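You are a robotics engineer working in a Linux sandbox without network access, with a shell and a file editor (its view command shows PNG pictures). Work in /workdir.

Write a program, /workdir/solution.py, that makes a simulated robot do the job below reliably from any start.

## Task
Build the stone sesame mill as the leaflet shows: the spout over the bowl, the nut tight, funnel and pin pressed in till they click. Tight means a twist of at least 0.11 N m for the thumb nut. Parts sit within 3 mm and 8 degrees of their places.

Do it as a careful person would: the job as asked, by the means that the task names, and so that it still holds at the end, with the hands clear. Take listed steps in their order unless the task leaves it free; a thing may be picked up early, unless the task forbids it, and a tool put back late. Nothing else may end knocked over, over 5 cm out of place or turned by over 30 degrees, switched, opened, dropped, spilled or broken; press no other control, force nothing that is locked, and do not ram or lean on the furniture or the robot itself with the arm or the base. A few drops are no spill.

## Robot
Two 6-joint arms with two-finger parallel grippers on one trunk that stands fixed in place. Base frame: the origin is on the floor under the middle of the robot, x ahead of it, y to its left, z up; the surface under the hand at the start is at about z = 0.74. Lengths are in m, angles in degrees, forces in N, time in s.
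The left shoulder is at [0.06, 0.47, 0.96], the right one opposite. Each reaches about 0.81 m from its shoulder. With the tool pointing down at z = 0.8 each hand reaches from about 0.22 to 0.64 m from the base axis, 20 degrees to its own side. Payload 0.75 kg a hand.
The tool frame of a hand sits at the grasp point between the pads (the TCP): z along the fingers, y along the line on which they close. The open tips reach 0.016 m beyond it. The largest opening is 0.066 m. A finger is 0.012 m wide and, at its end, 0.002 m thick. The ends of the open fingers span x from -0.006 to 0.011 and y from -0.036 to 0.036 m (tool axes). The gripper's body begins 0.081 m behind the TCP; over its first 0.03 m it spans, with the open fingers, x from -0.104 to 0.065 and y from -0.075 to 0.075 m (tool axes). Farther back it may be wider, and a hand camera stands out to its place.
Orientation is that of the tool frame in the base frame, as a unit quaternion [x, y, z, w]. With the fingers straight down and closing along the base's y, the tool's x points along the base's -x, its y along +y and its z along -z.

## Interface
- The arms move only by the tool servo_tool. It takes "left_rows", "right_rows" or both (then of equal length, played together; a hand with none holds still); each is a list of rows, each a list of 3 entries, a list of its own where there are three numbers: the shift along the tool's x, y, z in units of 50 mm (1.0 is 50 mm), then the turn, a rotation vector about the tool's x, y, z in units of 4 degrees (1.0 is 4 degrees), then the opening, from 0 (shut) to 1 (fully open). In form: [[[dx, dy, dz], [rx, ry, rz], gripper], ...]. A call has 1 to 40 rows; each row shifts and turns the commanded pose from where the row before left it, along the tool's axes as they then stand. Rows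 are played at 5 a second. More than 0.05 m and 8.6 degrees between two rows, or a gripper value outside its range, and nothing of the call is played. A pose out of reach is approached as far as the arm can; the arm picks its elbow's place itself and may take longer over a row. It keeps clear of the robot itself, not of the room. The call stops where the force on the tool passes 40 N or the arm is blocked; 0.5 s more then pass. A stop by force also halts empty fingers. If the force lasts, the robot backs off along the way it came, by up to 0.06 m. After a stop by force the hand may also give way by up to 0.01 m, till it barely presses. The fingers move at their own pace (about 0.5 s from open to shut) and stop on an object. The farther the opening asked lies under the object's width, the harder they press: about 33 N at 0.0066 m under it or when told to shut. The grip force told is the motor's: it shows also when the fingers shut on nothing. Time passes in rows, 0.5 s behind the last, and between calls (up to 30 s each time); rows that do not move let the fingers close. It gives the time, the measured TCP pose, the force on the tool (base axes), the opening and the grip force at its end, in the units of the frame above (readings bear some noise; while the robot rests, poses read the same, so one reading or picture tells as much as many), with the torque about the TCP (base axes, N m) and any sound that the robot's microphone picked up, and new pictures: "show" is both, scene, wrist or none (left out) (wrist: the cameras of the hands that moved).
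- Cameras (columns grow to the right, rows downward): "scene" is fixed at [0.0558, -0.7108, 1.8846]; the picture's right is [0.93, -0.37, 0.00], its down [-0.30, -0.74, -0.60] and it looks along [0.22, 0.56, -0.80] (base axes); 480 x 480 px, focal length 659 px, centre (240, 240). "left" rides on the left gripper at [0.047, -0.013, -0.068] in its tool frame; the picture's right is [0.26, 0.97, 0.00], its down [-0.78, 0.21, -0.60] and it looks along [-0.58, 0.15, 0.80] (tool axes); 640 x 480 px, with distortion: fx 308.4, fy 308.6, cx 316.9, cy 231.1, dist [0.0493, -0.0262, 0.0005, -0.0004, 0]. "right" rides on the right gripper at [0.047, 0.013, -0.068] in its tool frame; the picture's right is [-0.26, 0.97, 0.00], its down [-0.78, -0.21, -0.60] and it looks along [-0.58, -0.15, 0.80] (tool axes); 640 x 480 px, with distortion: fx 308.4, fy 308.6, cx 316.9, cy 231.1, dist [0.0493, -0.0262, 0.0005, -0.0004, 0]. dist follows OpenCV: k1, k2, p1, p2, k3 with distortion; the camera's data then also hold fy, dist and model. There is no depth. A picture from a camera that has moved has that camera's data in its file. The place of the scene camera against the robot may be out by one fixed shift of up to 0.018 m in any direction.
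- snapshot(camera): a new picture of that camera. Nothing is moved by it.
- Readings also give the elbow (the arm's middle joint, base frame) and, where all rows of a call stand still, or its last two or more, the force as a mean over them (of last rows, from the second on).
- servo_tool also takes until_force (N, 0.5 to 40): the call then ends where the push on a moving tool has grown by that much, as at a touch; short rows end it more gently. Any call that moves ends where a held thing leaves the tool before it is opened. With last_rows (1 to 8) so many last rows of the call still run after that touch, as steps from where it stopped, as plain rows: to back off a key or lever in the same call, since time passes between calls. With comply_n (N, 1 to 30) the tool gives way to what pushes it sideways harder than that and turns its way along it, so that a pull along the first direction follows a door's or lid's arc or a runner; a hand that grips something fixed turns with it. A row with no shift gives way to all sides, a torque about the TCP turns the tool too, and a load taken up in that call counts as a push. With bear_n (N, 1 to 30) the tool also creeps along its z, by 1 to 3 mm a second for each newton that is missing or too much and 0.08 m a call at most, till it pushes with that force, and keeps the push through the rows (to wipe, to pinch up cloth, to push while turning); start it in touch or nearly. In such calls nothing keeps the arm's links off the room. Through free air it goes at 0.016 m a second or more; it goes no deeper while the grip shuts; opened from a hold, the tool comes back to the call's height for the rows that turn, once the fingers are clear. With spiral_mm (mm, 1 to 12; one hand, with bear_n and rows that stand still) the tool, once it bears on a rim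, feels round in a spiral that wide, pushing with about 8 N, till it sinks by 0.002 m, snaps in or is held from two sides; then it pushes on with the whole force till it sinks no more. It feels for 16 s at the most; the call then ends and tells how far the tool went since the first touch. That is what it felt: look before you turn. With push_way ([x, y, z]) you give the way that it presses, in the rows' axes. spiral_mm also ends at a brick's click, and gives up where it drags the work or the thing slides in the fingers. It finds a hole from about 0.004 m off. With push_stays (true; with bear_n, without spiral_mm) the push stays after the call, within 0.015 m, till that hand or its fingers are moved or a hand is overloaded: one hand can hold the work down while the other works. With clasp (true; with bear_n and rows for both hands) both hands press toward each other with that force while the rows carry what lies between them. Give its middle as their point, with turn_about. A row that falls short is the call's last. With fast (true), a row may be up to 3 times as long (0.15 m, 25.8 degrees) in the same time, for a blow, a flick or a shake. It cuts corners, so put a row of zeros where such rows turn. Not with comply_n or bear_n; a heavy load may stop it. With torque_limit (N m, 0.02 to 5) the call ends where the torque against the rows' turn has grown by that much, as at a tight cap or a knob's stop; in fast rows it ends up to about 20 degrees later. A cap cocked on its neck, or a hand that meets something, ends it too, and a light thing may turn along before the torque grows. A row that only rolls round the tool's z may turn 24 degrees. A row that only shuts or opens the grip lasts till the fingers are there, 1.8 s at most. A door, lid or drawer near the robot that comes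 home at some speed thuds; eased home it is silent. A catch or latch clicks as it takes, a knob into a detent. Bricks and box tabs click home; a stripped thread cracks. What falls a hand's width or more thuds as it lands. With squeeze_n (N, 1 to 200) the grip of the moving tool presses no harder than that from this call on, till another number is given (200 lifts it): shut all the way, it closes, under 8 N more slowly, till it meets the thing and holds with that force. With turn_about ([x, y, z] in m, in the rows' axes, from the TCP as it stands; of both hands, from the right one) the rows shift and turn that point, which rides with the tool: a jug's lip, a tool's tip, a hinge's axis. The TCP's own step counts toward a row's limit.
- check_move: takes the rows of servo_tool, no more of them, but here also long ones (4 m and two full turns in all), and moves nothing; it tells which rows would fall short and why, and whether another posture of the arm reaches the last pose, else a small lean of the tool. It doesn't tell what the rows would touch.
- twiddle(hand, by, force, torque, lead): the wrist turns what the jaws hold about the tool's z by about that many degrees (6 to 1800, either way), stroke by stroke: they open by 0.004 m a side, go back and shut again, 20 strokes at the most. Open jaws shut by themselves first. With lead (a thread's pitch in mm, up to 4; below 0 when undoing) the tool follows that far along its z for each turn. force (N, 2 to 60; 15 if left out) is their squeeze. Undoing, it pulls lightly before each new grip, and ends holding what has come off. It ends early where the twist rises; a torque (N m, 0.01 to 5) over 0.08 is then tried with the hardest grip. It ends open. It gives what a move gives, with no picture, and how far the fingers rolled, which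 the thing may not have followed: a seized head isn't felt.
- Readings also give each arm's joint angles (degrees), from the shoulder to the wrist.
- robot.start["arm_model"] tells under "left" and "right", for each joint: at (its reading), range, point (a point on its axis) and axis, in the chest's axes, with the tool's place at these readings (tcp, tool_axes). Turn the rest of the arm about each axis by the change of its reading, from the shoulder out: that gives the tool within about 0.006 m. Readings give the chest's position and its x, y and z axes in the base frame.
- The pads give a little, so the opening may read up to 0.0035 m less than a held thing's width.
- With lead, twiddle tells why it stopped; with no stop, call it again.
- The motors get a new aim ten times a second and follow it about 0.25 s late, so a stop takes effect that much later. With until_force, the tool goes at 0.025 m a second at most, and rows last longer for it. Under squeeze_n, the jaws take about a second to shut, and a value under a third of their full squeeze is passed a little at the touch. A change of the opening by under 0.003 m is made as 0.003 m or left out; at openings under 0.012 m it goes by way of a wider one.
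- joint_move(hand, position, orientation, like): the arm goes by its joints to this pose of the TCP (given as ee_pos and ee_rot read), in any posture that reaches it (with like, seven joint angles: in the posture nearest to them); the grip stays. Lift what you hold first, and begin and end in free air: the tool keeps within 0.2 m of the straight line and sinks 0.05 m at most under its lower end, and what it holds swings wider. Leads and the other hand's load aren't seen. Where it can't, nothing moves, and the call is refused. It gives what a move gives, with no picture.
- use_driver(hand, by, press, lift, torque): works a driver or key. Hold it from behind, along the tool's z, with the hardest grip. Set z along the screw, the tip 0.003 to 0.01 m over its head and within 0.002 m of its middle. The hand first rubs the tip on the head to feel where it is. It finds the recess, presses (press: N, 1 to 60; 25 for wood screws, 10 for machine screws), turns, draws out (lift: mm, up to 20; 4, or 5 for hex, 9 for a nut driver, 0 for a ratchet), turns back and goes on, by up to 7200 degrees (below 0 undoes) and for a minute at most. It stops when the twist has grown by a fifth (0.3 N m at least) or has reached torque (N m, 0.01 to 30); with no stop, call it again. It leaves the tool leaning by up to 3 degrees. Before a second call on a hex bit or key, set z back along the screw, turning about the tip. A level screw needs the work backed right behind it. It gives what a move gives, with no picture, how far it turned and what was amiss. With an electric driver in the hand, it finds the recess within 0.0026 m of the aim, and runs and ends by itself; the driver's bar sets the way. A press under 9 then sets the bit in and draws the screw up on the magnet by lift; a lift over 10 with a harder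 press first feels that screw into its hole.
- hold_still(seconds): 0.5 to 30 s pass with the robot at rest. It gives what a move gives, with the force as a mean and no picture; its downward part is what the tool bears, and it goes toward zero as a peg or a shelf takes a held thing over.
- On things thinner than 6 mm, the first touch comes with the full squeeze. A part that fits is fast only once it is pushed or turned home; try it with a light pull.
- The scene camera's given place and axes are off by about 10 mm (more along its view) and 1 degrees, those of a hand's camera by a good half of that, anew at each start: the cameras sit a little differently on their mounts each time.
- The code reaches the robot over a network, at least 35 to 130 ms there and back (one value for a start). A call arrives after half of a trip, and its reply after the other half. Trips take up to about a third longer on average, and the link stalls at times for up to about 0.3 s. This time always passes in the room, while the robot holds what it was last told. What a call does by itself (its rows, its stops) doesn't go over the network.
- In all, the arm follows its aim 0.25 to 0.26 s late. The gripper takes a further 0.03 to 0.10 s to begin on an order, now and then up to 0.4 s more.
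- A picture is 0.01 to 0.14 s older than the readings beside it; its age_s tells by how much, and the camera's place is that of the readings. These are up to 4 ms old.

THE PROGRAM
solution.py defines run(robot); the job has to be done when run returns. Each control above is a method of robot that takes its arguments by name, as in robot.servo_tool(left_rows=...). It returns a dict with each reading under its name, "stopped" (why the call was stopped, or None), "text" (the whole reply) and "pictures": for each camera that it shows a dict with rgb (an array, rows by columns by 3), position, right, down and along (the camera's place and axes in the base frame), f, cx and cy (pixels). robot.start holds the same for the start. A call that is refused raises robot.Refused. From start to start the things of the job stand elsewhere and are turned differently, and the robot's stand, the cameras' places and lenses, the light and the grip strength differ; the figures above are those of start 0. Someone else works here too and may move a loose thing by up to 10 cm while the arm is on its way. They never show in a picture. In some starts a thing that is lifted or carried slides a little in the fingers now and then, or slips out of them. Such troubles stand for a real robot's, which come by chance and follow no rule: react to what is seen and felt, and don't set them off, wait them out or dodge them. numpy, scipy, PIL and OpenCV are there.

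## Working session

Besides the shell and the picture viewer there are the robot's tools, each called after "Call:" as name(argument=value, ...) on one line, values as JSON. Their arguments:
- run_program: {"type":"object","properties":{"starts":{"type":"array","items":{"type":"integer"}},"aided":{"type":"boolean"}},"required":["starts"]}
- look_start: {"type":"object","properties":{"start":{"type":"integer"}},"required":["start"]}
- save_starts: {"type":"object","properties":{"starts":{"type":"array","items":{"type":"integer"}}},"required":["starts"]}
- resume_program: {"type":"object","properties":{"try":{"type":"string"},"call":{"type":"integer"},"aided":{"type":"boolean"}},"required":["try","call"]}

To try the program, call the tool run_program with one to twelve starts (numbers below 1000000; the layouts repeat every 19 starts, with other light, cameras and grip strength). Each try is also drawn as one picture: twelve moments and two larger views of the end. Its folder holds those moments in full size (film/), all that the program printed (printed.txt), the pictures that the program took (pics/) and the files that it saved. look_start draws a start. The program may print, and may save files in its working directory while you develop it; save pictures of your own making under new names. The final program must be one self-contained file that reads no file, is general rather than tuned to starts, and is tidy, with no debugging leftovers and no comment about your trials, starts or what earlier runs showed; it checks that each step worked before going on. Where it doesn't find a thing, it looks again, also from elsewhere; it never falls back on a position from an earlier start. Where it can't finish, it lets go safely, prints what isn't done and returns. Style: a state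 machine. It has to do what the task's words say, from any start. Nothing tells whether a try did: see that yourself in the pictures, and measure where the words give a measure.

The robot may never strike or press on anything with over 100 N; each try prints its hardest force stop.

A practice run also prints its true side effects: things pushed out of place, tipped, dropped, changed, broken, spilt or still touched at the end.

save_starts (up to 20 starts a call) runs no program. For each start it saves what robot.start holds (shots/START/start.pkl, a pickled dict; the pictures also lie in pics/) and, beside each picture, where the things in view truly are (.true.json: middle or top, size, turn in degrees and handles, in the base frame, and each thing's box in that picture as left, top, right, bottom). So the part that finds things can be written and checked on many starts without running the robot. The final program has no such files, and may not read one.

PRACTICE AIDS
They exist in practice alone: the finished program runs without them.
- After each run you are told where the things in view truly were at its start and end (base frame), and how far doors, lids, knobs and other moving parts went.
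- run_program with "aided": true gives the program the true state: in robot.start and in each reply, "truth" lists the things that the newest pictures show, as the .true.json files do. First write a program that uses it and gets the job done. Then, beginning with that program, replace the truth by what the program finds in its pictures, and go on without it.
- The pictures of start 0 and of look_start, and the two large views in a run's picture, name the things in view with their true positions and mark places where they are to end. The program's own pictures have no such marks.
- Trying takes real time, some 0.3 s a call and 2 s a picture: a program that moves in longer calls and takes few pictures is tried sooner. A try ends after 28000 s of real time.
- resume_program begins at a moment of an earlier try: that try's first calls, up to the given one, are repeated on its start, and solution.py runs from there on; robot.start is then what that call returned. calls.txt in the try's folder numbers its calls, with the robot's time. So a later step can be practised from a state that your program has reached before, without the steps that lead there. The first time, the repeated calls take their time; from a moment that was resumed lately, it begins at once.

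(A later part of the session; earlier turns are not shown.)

```bash
cd /workdir; wc -l src/*.py; cat src/80_build.py
```

```text
    32 src/00_head.py
   131 src/10_geom.py
   149 src/20_arm.py
    86 src/30_view.py
   114 src/35_calib.py
   108 src/40_shape.py
    85 src/42_parts.py
   142 src/45_fit.py
   252 src/50_find.py
   141 src/55_scene.py
   245 src/60_plan.py
   135 src/70_work.py
   576 src/80_build.py
  2196 total
# ---------------------------------------------------------------- the job

@dataclass(frozen=True)
class Seat:
    """Where a part belongs: on which thing and how far along that one's x and z. From `entry` above that place
    it slides on, and its opening catches within `play`; from `ready` above it, it needs no more carrying (all in mm)."""
    on: Kind
    x: float
    z: float
    entry: float
    play: float
    ready: float = 3.5


# In the leaflet's order. The base's x, and the runner's once it is on, point toward the bowl.
SEATS = {bowl: Seat(base, 110, 22, 4, 2.5), pan: Seat(base, 0, 66, 106, 3.5), bed: Seat(base, 0, 80, 92, 3.5),
         runner: Seat(base, 0, 104, 68, 3.2), collar: Seat(runner, 0, 42, 26, 3.0), nut: Seat(runner, 0, 54, 14, 1.8, 10.5),
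         funnel: Seat(runner, -36, 16.3, 12, 1.8, 8.5), pin: Seat(runner, 36, 16.1, 13.5, 1.8, 10.5), grip: Seat(pin, 0, 16, 40, 2.2)}
RIDERS = (funnel, pin, grip)
# By how much the runner may seem to be turned, when that is told by each of these parts.
SLACK = {runner: 1.6, pin: 2.5, grip: 4.5}
THREAD_PITCH, TIGHT = 1.25 * MM, 0.11
PUSHES = (4, 8, 11, 14, 17, 20, 23, 26)
PATIENCE, SPOUT_TRUST = 7, 1.0
# Where to try in turn, in units of a seat's play: along the hand camera's line of sight and across it.
PROBES = [(0, 0), (0, 0), (1, 0), (-1, 0), (0, 1), (0, -1), (2, 0), (-2, 0), (1, 1), (-1, -1), (1, -1), (-1, 1)]


class State(Enum):
    SURVEY = auto()
    FIND_MILL = auto()
    CHOOSE = auto()
    LOCATE = auto()
    PLAN = auto()
    AIM = auto()
    PICK = auto()
    CARRY = auto()
    ENTER = auto()
    LOWER = auto()
    PUSH = auto()
    PRESS = auto()
    RELEASE = auto()
    ALIGN = auto()
    TIGHTEN = auto()
    VERIFY = auto()
    RECOVER = auto()
    FINISH = auto()


class Builder(Worker):
    """The state machine. Each state is the method of its name and returns the next state."""

    def __init__(self, robot):
        super().__init__(robot)
        self.robot, self.built, self.shut_in, self.mill_moved = robot, [], list(SEATS), False
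        self.kind, self.move, self.arm = None, None, self.arms[0]
        self.alignments, self.after_aligning = 0, State.VERIFY
        self.clicks_before, self.tight, self.complaint = 0, False, ""

    def run(self, state=State.SURVEY):
        while state is not None:
            plog(state.name, self.kind.name if self.kind else '', 'n', self.robot.n, 't %.0f' % (time.time() - T0))  # DEV
            checkpoint(self, state)  # DEV
            try:
                state = getattr(self, state.name.lower())()
            except (Trouble, self.robot.Refused) as trouble:
                plog('TROUBLE', trouble)  # DEV
                self.troubles[self.kind] += 1
                self.complaint = str(trouble)
                self.mill_moved |= state in (State.ALIGN, State.TIGHTEN, State.PRESS, State.VERIFY)
                state = None if state is State.FINISH else State.RECOVER

    # ---- helpers

    def clicks(self):
        return sum(arm.clicks for arm in self.arms)

    def clicked(self):
        """Whether the part is one that clicks in, and has done so since it was picked up."""
        return self.kind in PRESSES and self.clicks() > self.clicks_before

    def seat(self, kind):
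        seat = SEATS[kind]
        carrier = self.scene.poses[seat.on] if seat.on in [base] + self.built else self.seat(seat.on)
        return carrier @ upright([seat.x * MM, 0, seat.z * MM])

    def foresight(self, kind):
        """A planner for the scene as it will be when a part's turn has come."""
        scene = self.scene
        for part in itertools.takewhile(lambda part: part is not kind, SEATS):
            scene = scene.supposing(part, self.seat(part))
        return Planner(self.arms, scene)

    def gets_shut_in(self, kind):
        """Whether the growing mill would keep the hands from a part that they can still take."""
        if kind not in self.scene.poses or self.troubles[kind] > PATIENCE / 2:
            return False
        now, later = (planner.options(kind, self.scene.poses[kind]).max() for planner in (self.planner, self.foresight(kind)))
        return later < min(now - 0.3, 2.0) and now > 0

    def turned_by(self, kind):
        """How far a part is turned about the vertical from the way it belongs."""
        return wrapped(bearing(self.seat(kind).R.T @ self.scene.poses[kind].R[:, 0]), kind.period)

    def spout_astray(self):
        return self.kind is pan and abs(self.turned_by(pan)) > 45

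    def askew(self, slack):
        """Whether the runner needs turning, and a hand can do that."""
        turned = abs(self.turned_by(runner)) > slack + 0.15 * self.alignments
        return turned and self.alignments < 14 and self.planner.stroke(runner) is not None

    def shift_mill(self, kind, pose):
        """Puts one piece of the mill at a pose in the scene, and with it the rest. The runner turns by itself."""
        poses = self.scene.poses
        change, shift = pose @ poses[kind].inverse(), pose.p - poses[kind].p
        for piece in [base] + self.built:
            rides = kind is base or (kind is runner and piece in RIDERS)
            poses[piece] = change @ poses[piece] if rides else poses[piece].moved(shift)
        poses[kind] = pose

    def find_base(self, views):
        """Finds the base in pictures of the whole table; returns close ones of it."""
        self.scene.poses.setdefault(base, upright([0, 0, 0]))
        poses = Finder(views, {}).find(base, self.scene.table)
        if not poses:
            raise Trouble("the base isn't found")
        self.shift_mill(base, poses[0])
        spindle = poses[0].place([0, 0, 0.11])
        return [view for arm in self.arms[::-1] for view in self.look(arm, spindle, 0.19, [(-35, 15), (0, 32), (35, 15)])]

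    def watch_mill(self):
        """Makes sure that the idle hand's camera still shows the base in its place."""
        fit = self.refit(base, [self.partner(self.arm).snapshot()], freedom(3, 1, 0.2, 2))
        self.mill_moved = not convincing(fit) or np.linalg.norm(fit.pose.p - self.scene.poses[base].p) > 6 * MM
        if self.mill_moved:
            raise Trouble("the base isn't where it was")

    def holding(self):
        return self.move is not None and self.move.held is not None and self.move.arm.width > 4 * MM

    def held_fast(self):
        """Whether the part in the fingers is on its seat and has clicked in or keeps the hand from rising."""
        seated = np.linalg.norm((self.arm.pose @ self.move.held).p - self.seat(self.kind).p) < 8 * MM
        return seated and (self.clicked() or self.arm.adrift or self.arm.lag[2] < -0.012)

    def check_hold(self):
        """Measures how the part lies in the fingers, where it may have slid or swivelled."""
        move, arm, taken = self.move, self.move.arm, self.move.taken
        if not self.holding():
            raise Trouble(f"the {self.kind.name} has left the fingers")
        view = arm.snapshot()

        def fit_from(guess, slide, tip, searches):
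            spread = np.diag(np.r_[np.array([slide, 0.8, slide]) * MM, np.radians([0.8, tip, 0.8])])
            return fit_shape(self.kind.shape, guess, [(view, arm.camera_mount())], np.c_[spread, np.r_[0, 0, 0, 0.04 * guess.axis]], (), searches)

        fit, slid = fit_from(taken, 0.8, 1.5, 1), fit_from(taken, 4, 9, 2)
        plog('   in hand sup %.2f/%.2f' % (fit.support, slid.support), (taken.p * 1e3).round(1), 'moved', ((fit.pose.p - taken.p) * 1e3).round(1), turn_of(fit.pose.R @ taken.R.T).round(1), 'wide', ((slid.pose.p - taken.p) * 1e3).round(1), turn_of(slid.pose.R @ taken.R.T).round(1), 'w %.1f' % (arm.width * 1e3))  # DEV
        if not convincing(slid, 0.2):
            swivels = [taken.turned(about_y(angle), np.array([PAD_MIDDLE, 0, 0.012])) for angle in range(-75, 76, 15)]
            slid = max([slid] + [fit_from(guess, 4, 9, 2) for guess in swivels], key=lambda fit: fit.support)
            plog('   swivelled sup %.2f' % slid.support, ((slid.pose.p - taken.p) * 1e3).round(1), turn_of(slid.pose.R @ taken.R.T).round(1))  # DEV
        if slid.support > fit.support + 0.08 and convincing(slid, 0.08):
            move.taken, fit = slid.pose, slid
        KEEP.append((self.kind, view.tool @ fit.pose, [view]))  # DEV
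        move.held = fit.pose
        if angle_between(fit.pose.axis, taken.axis) > 12 or (move.to_seat and not convincing(fit, 0.06)):
            raise Trouble(f"the {self.kind.name} has slid in the fingers")

    def height(self):
        """How far the held part is above its goal."""
        return ((self.move.arm.pose @ self.move.held).p - self.move.goal.p)[2]

    def above(self, height):
        """The tool pose that holds the part so far above its goal."""
        way = self.move.goal.axis if self.move.to_seat else UP
        return self.move.goal.moved(height * way) @ self.move.held.inverse()

    def wiggle(self, height):
        """Rocks the part about its axis and round a small circle while leading it down to a height."""
        phases = np.linspace(0, 2 * np.pi, 25)
        sways = [upright(about_z(np.degrees(3 * phase)) @ [1.5 * MM * np.sin(phase / 2), 0, height], 4 * np.sin(2 * phase))
                 for phase in phases]
        self.move.arm.follow([self.move.arm.joints_for(self.move.goal @ sway @ self.move.held.inverse()) for sway in sways])

    def reach_for(self, kind, arm, grasp, hold):
        """Brings the open fingers to a part where it sits on the mill. The loose pin shows less well than the runner."""
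        pose, self.arm, arm.opening = self.scene.poses[kind], arm, hold.opening
        self.travel(arm, arm.joints_for((pose @ grasp).moved(0.04 * UP)))
        seen = runner if kind is pin else kind
        fit = self.refit(seen, [arm.snapshot()], freedom(1, 1.5, 0.1, 0.1), 2)
        if not convincing(fit):
            raise Trouble(f"the {seen.name} isn't where it was")
        self.scene.poses[kind] = pose.moved(fit.pose.p - self.scene.poses[seen].p)
        arm.come_down(self.scene.poses[kind] @ grasp, (1.2 if hold.plunge else 1.8) * MM)

    def push_down(self, tool, depth, stray):
        """Pushes down from a tool pose harder and harder, till there is a click or the tool has sunk or strayed too far."""
        arm, sag = self.arm, self.arm.sag
        for push in PUSHES:
            gone = arm.pose.p - tool.p
            if self.clicked() or -gone[2] > depth or np.hypot(*gone[:2]) > stray or arm.reply[arm.side + "_force"][2] > 31:
                break
            sways = [about_z(phase) @ [1.5 * MM, 0, 0] for phase in range(0, 360, 45) if push > 16] + [np.zeros(3)]
            arm.follow([arm.joints_for(tool.moved(sway + min(gone[2], 0) * UP)) for sway in sways], push=push, rest=2)
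            arm.sag = arm.sag - 0.6 * (arm.q - arm.goal) * WRIST
            st(arm, 'push %d sunk %.1f' % (push, -gone[2] * 1e3))  # DEV
        arm.sag = sag

    def let_go(self, rise=0.04):
        self.arm.load = 0.0
        if not self.arm.opening:
            self.arm.grip(self.arm.width + 0.0123)
        self.arm.glide(self.arm.pose.moved(rise * UP), rest=0)

    def securing(self):
        """The state that follows once the part is on its seat."""
        if self.kind is nut and not self.tight:
            return State.TIGHTEN
        return State.PRESS if self.kind in PRESSES and not self.clicked() else State.VERIFY

    def fit_on_seat(self, views, heights):
        """Fits the part at these heights over its seat. The pin may lean there while it is loose."""
        kind, seat = self.kind, self.seat(self.kind)
        leans = [np.eye(3)] + [turn(about_z(heading) @ [11, 0, 0]) for heading in range(0, 360, 60) if kind is pin]
        starts = [seat.moved(height * UP).turned(lean, seat.p + (height + 2 * MM) * UP) for height in heights for lean in leans]
        fit = max((fit_shape(kind.shape, start, in_room(views), freedom(1.5, 3, 3 if kind is pin else 2, 2), self.others(kind, seat))
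                   for start in starts), key=lambda fit: fit.support)
        plog('   on seat sup %.2f' % fit.support, ((fit.pose.p - seat.p) * 1e3).round(1), 'tilt %.1f' % angle_between(fit.pose.axis, UP))  # DEV
        KEEP.append((kind, fit.pose, views))  # DEV
        return fit

    def inspect_seat(self):
        """The part's pose if it is on its seat or has got stuck above it, else None."""
        kind, seat, entry = self.kind, self.seat(self.kind), SEATS[self.kind].entry * MM
        views = self.close_ups = self.look_at(self.arm, kind, seat.moved(0.3 * entry * UP), 20)
        fit = self.fit_on_seat(views, np.arange(0, entry, 6 * MM))
        if not convincing(fit, self.doubt(kind)):
            return None
        return oriented(kind, fit.pose, in_room(views), self.others(kind, seat), SPOUT_TRUST) if kind.period else squared(kind, fit.pose)

    def put_aside(self):
        """Changes the move so that it ends where the part was taken, or on free ground."""
        origin = self.scene.poses[self.kind]
        places = itertools.chain([origin] * int(self.scene.hover(self.kind, origin) < 5 * MM), self.planner.stopovers(self.kind, [self.arm]))
        move = next(filter(None, (self.planner.leaving(self.kind, self.move, place) for place in places)), None)
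        self.move = replace(move or replace(self.move, goal=origin), to_seat=False)
        return State.CARRY

    # ---- states

    def survey(self):
        """Calibrates the arms from pictures of the table and finds the things on it."""
        for arm in self.arms:
            arm.errors = np.zeros_like(arm.errors)
        scene, views = self.scene, self.overview()
        calibrate(self.arms, views, 10)
        miss, _ = calibrate(self.arms, views, 0.7)
        if miss > 0.6:
            raise Trouble("the pictures don't agree with each other")
        for arm in self.arms:
            arm.cast = colour_cast([view for view in views if view.arm is arm])
        scene.map_table(Mosaic(views, TABLE_TOP, CELL))
        close = self.find_base(views)
        _, marks = calibrate(self.arms, views + close, 0.7)
        self.shift_mill(base, self.refit(base, close, freedom(2, 2, 0.3, 1), 2).pose)
        dumpviews('survey.pkl', self.arms, views + close, points=marks)  # DEV
        if not all(convincing(self.refit(base, [view], freedom(1, 1, 0.2, 0.5))) for view in close):
            raise Trouble("the base isn't where it was")
        scene.map_clutter(marks)
        finder = Finder(views, {})
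        for kind in FIXED[1:] + LOOSE:
            finder.boards = scene.boards
            for pose in finder.find(kind, scene.room_for(kind))[:1]:
                scene.poses[kind] = squared(kind, pose)
            plog('   find', kind.name, finder.log, TRUTH.get(TN.get(kind), {}).get('centre'))  # DEV
< truncated lines 293-329 >
...self.planner.move(self.kind, self.seat(self.kind), later)
        if self.move is None:
            raise Trouble(f"no grasp takes the {self.kind.name} to its place")
        plog('   move %.1f' % self.move.worth, self.move.arm.side, self.move.to_seat, 'lean %.0f' % angle_between(self.move.grasp.axis, -UP), (self.move.grasp.p * 1e3).round(1))  # DEV
        self.arm = self.move.arm
        if self.close_ups[0].arm is not self.arm and not again:
            return State.LOCATE
        return State.AIM if self.move.to_seat else State.PICK

    def aim(self):
        """Measures the seat with the camera of the hand that will bring the part."""
        kind, move, carrier = self.kind, self.move, SEATS[self.kind].on
        spin = self.seat(kind).inverse() @ move.goal
        views = self.look_at(move.arm, *((kind, move.goal) if kind is bowl else (carrier, self.scene.poses[carrier])), 18)
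        fit = self.refit(carrier, views, freedom(2, 1, 1.5 if carrier is pin else 0.2, 4 if carrier is runner else 1), 2)
        if not convincing(fit):
            self.mill_moved = True
            raise Trouble(f"the {carrier.name} isn't where it was")
        self.shift_mill(carrier, fit.pose)
        move.goal = self.seat(kind) @ spin
        plog('   runner turned by %.1f' % self.turned_by(runner)) if carrier is runner else None  # DEV
        if kind in PRESSES and not self.troubles[kind] and self.askew(2.3):
            self.after_aligning = State.PLAN
            return State.ALIGN
        return State.PICK

    def pick(self):
        kind, move, hold = self.kind, self.move, HOLDS[self.kind]
        arm, pose = move.arm, self.scene.poses[kind]
        rise, arm.opening = self.planner.rise(kind, pose), hold.opening
        self.travel(arm, arm.joints_for((pose @ move.grasp).moved((rise + 0.012) * UP)))
        self.watch_mill()
        arm.glide((pose @ move.grasp).moved(0.032 * UP))
        arm.learn(0.55)
        view = arm.snapshot()
        fit = self.refit(kind, [view], freedom(1.5, 0.7, 0.5, 1))
        if not convincing(fit, 0.7 * self.doubt(kind)) or np.linalg.norm(fit.pose.p - pose.p) > 4 * MM:
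            raise Trouble(f"the {kind.name} isn't where it was")
        views = [view] + [seen for seen in self.close_ups if seen.arm is arm and np.linalg.norm(fit.pose.p - pose.p) < 2 * MM]
        tool = self.refit(kind, views, freedom(1.5, 0.7, 0.5, 2)).pose @ move.grasp
        arm.come_down(tool, 1.8 * MM)
        view = arm.snapshot()
        taken = view.tool.inverse() @ self.refit(kind, [view] + views, freedom(1.5, 0.7, 0.5, 2)).pose
        arm.grip(0.0, hold.squeeze)
        st(arm, 'shut')  # DEV
        if not max(hold.width - 8 * MM, 4 * MM) < arm.width < hold.width + 4 * MM:
            raise Trouble(f"the fingers missed the {kind.name}")
        move.held = move.taken = taken.moved([0, -taken.place(move.grasp.p * UP)[1], 0])
        arm.load, self.clicks_before = hold.weight, self.clicks()
        arm.glide(tool.moved(rise * UP), rest=2)
        self.check_hold()
        return State.CARRY

    def carry(self):
        """Brings the part over its goal."""
        kind, arm = self.kind, self.move.arm
        rise = self.planner.rise(kind, self.move.goal) + 0.008
        self.travel(arm, arm.joints_for(self.above(rise)), kind, self.move.held)
        st(arm, 'over')  # DEV
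        self.check_hold()
        if not self.move.to_seat:
            return State.LOWER
        self.watch_mill()
        return State.ENTER

    def enter(self):
        """Feels for the seat's opening, a little to one side after another, till the part slides on."""
        kind, move, arm = self.kind, self.move, self.move.arm
        entry, play, goal = SEATS[kind].entry * MM, SEATS[kind].play * MM, move.goal
        sight = about_z(bearing(goal.p - (arm.pose @ arm.camera_mount()).p))
        for along, across in PROBES:
            move.goal = goal.moved(sight @ [along * play, across * play, 0])
            arm.come_down(self.above(entry + 5 * MM), 0.7 * play)
            arm.glide(self.above(max(entry - 8 * MM, -3 * MM)), step=0.003, push=1.5)
            st(arm, 'probe %d %d h %.1f' % (along, across, self.height() * 1e3))  # DEV
            if kind is bowl or self.height() < entry - 3.8 * MM:
                return State.RELEASE if kind is nut else State.LOWER
            arm.glide(self.above(entry + 0.03))
            self.check_hold()
        move.goal = goal
        raise Trouble(f"the {kind.name} doesn't go on")

    def lower(self):
        """Leads the part down till it rests, rocking it where it catches."""
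        arm, stuck = self.move.arm, 0
        ready = (SEATS[self.kind].ready if self.move.to_seat else Seat.ready) * MM
        while self.height() > (ready - 0.5 * MM if stuck else 1 * MM) and stuck < 3:
            before = self.height()
            if stuck and self.move.to_seat:
                self.wiggle(max(before - 0.016, ready - 0.0115))
            else:
                arm.glide(self.above(max(before - 0.022, ready - 0.0085)), step=0.004)
            stuck = stuck + 1 if before - self.height() < 2 * MM else 0
            st(arm, 'h %.1f stuck %d' % (self.height() * 1e3, stuck))  # DEV
        return State.PUSH if self.kind is pin and self.move.to_seat else State.RELEASE

    def push(self):
        """Let go, the pin would stand loose; so it is pushed home at once, as far as the fingers hold on it."""
        self.push_down(self.above(self.height()), self.height() + 2 * MM, 3.3 * MM)
        st(self.arm, 'pushed h %.1f' % (self.height() * 1e3))  # DEV
        return State.RELEASE

    def release(self):
        kind, move, arm = self.kind, self.move, self.move.arm
        place = Pose(self.seat(kind).p, move.goal.R) if move.to_seat else move.goal
        self.scene.poses[kind] = place.moved(max(self.height(), 0) * UP)
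        arm.load = 0.0
        arm.relax(self.above(self.height() - 1 * MM))
        st(arm, 'eased')  # DEV
        move.held = None
        self.let_go(self.planner.rise(kind, move.goal))
        return self.securing() if move.to_seat else State.CHOOSE

    def align(self):
        """Turns the runner by its boss toward where the hole for the pin faces the bowl."""
        self.alignments += 1
        pose, (arm, run) = self.scene.poses[runner], self.planner.stroke(runner)
        span = max(10 * (len(run.p) - 1), 5)
        angle = np.clip(self.turned_by(runner), -span, span)
        grasp = run[round((span - angle) / 20)]
        self.reach_for(runner, arm, grasp, HOLDS[runner])
        arm.grip(0.0, 20)
        arc = [self.scene.poses[runner] @ upright([0, 0, 0], -part) for part in np.linspace(0, angle, int(abs(angle) / 5) + 2)]
        arm.follow([arm.joints_for(step @ grasp) for step in arc], twist=-0.1 * np.sign(angle), rest=2)
        st(arm, 'aligned by %.1f' % angle)  # DEV
        self.scene.poses[runner] = pose
        self.shift_mill(runner, Pose(pose.p, arc[-1].R))
        self.let_go()
        return self.after_aligning

    def press(self):
        """Sets a stiff arm on the part, holds it upright and pushes till it clicks."""
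        kind, hold = self.kind, PRESSES[self.kind]
        band = hold.spots[0][0] * MM * UP * (kind is pin)
        self.scene.poses[kind] = Pose(self.scene.poses[kind].place(band) - band, self.seat(kind).R)
        arm, grasp = self.planner.pressing(kind)
        plog('   pressing', arm.side, 'lean %.0f' % angle_between(grasp.axis, -UP), arm.joints_for(self.scene.poses[self.kind] @ grasp).round(0))  # DEV
        self.reach_for(kind, arm, grasp, hold)
        tool = self.scene.poses[kind] @ grasp
        if hold.squeeze:
            arm.grip(0.0, hold.squeeze)
            if arm.width < 0.5 * hold.width:
                raise Trouble(f"the fingers missed the {kind.name}")
            fit = self.fit_on_seat([arm.snapshot()], [7 * MM])
            if convincing(fit, SMALL_DOUBT):
                tool = arm.pose.turned(swing(fit.pose.axis, UP), fit.pose.place(4 * MM * UP))
        tool = tool.moved(-hold.plunge * UP)
        arm.glide(tool, step=0.002)
        self.push_down(tool, 0.012, 5.5 * MM)
        arm.relax(arm.pose)
        self.let_go()
        if not self.clicked():
            raise Trouble(f"the {kind.name} doesn't click")
        return State.VERIFY

    def tighten(self):
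        """Runs the nut down stroke by stroke till it has twice borne well over the twist asked for.

        The twist is what the hand reads beyond its friction at the same point of a free stroke; the first is made with
        open fingers. They slip on the nut before the mill turns along, so their squeeze is raised only as far as needed.
        """
        arm, run = self.planner.stroke(nut) or (None, None)
        if arm is None:
            raise Trouble("no hand can turn the thumb nut")
        self.reach_for(nut, arm, run[0], HOLDS[nut])
        plog('   stroke', arm.side, len(run.p))  # DEV
        pose, floor, step = self.scene.poses[nut], self.seat(nut).p[2], THREAD_PITCH / len(HEADINGS)
        friction, stalls, squeeze, due = defaultdict(list), [0.0, 0.0], 0.0, pose.p[2] + 1.5 * MM
        while squeeze < 50:
            height, postures, stalled = min(pose.p[2], due) - floor, list(arm.joints_for(pose @ run)), False
            twists = []  # DEV
            for reached in range(2, len(postures), 2):
                arm.follow(postures[reached - 1:reached + 1], push=1.5)
                reading = arm.reply[arm.side + "_moment"][2]
                friction[reached] += [reading] * int(not squeeze or height > 3 * MM)
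                twist = reading - np.median(friction[reached])
                twists.append(round(float(twist), 2))  # DEV
                if twist > 0.08 and height <= 3 * MM:
                    stalls, stalled = sorted(stalls + [twist]), True
                    break
            st(arm, 'stroke h %.2f %s squeeze %.0f grip %s yaw %s' % (height * 1e3, twists, squeeze, arm.reply[arm.side + '_finger_force'], TRUTH.get('thumb nut', {}).get('yaw')))  # DEV
            self.tight = stalls[-2] > (1.6 if squeeze < 28 else 1.15) * TIGHT
            if self.tight:
                self.let_go()
                return State.VERIFY
            sunk = step * reached * (squeeze and not stalled)
            pose, due = pose.moved(-sunk * UP * (pose.p[2] > floor)), due - max(sunk, step * len(postures) / 2)
            arm.grip(HOLDS[nut].opening)
            arm.follow(list(arm.joints_for(pose @ run))[reached::-1], rest=2)
            arm.learn(0.4)
            self.scene.poses[nut] = pose
            seen = self.refit(nut, [arm.snapshot()], freedom(0.6, 1.2, 0.1, 0.1))
            if not convincing(seen):
                raise Trouble("the thumb nut isn't on the spindle")
            pose = pose.moved(0.4 * (seen.pose.p - pose.p) * UP)
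            squeeze = 8 if height > 5.5 * MM else max(11, squeeze * (1.17 if stalled or height < 1 * MM else 1))
            arm.grip(0.0, squeeze)
        raise Trouble("the thumb nut doesn't come tight")

    def verify(self):
        """Looks whether the part sits in its place. The runner's turn is told by its marks, later by the parts that ride on it."""
        kind, poses, seat = self.kind, self.scene.poses, self.seat(self.kind)
        poses[kind] = Pose(seat.p, poses[kind].R) if kind is runner else seat
        views = self.look_at(self.arm, kind, seat, 25)
        if kind in (bowl, pin):
            self.shift_mill(SEATS[kind].on, self.refit(SEATS[kind].on, views, freedom(1.5, 1.5, 0.2, 0.5)).pose)
            poses[kind] = seat = self.seat(kind)
        spread = freedom(2 if kind is pin else 1.5, 3, 3 if kind in (bowl, grip) else 1.5, 3)
        guesses = [seat.turned(about_z(angle), poses[runner].p) for angle in (-7, 7) if kind in RIDERS]
        fit = max((self.refit(kind, views, spread, 2, guess) for guess in [poses[kind]] + guesses), key=lambda fit: fit.support)
        truth_rel(self, [kind, runner] if kind in (nut, funnel, pin, grip) else [kind])  # DEV
        if not convincing(fit):
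            raise Trouble(f"the {kind.name} isn't seen in its place")
        if kind in RIDERS:
            angle = bearing(middle_of(kind, fit.pose) - poses[runner].p) - bearing(seat.p - poses[runner].p)
            self.shift_mill(runner, poses[runner] @ upright([0, 0, 0], angle))
            poses[kind] = seat = self.seat(kind)
        if kind in (pan, runner):
            seen = oriented(kind, fit.pose, in_room(views), self.others(kind, seat), SPOUT_TRUST)
            poses[kind] = seat @ upright([0, 0, 0], bearing(seat.R.T @ seen.R[:, 0]))
        shift, tilt = np.linalg.norm(fit.pose.p - seat.p), angle_between(fit.pose.axis, seat.axis)
        if shift > (2.9 if kind is bowl else 3.6) * MM or tilt > (2.2 if kind is bowl else 7) or self.spout_astray():
            raise Trouble(f"the {kind.name} isn't in its place")
        plog('   turned by %.1f' % self.turned_by(pan if kind is pan else runner)) if kind in (pan, runner) + RIDERS else None  # DEV
        if kind in SLACK and self.askew(SLACK[kind]):
            self.after_aligning = State.VERIFY
            return State.ALIGN
        self.built.append(kind)
        return State.CHOOSE

    def recover(self):
        """Gets the hand clear after a trouble, putting down what it holds, and takes the step up again."""
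        kind, move, arm = self.kind, self.move, self.arm
        if kind is None or self.troubles[kind] > PATIENCE + 4:
            return State.FINISH if self.troubles[kind] > PATIENCE else State.SURVEY
        if self.holding() and not self.held_fast():
            arm.glide(arm.pose.moved(self.planner.rise(kind, arm.pose @ move.held) * UP))
            return State.RECOVER if self.held_fast() else self.put_aside()
        if move is not None and move.held is not None:
            lost, move.held = arm.pose @ move.held, None
            self.scene.poses[kind] = lost.moved(-self.scene.hover(kind, lost) * UP)
            arm.relax(arm.pose)
        if not arm.opening or self.scene.clearance(arm.tool_at([arm.q]), hand_cloud(arm.width))[0] < 0.015:
            self.let_go()
        return State.CHOOSE

    def finish(self):
        """Sets down whatever is still held, gets the hands clear and tells what is left undone."""
        missing = [kind.name for kind in SEATS if kind not in self.built]
        if runner in self.built and abs(self.turned_by(runner)) > 6:
            missing.append("turning the runner stone's hole for the pin toward the bowl")
        if missing:
            print(f"Not done: {', '.join(missing)}. The last trouble: {self.complaint}.")
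        if self.holding():
            drop = self.scene.hover(self.kind, self.arm.pose @ self.move.held)
            with suppress(Stopped):
                self.arm.glide(self.arm.pose.moved(-drop * UP), until_force=15)
            self.let_go()
        for arm in self.arms:
            self.park(arm)
        truth_rel(self, list(SEATS))  # DEV
```

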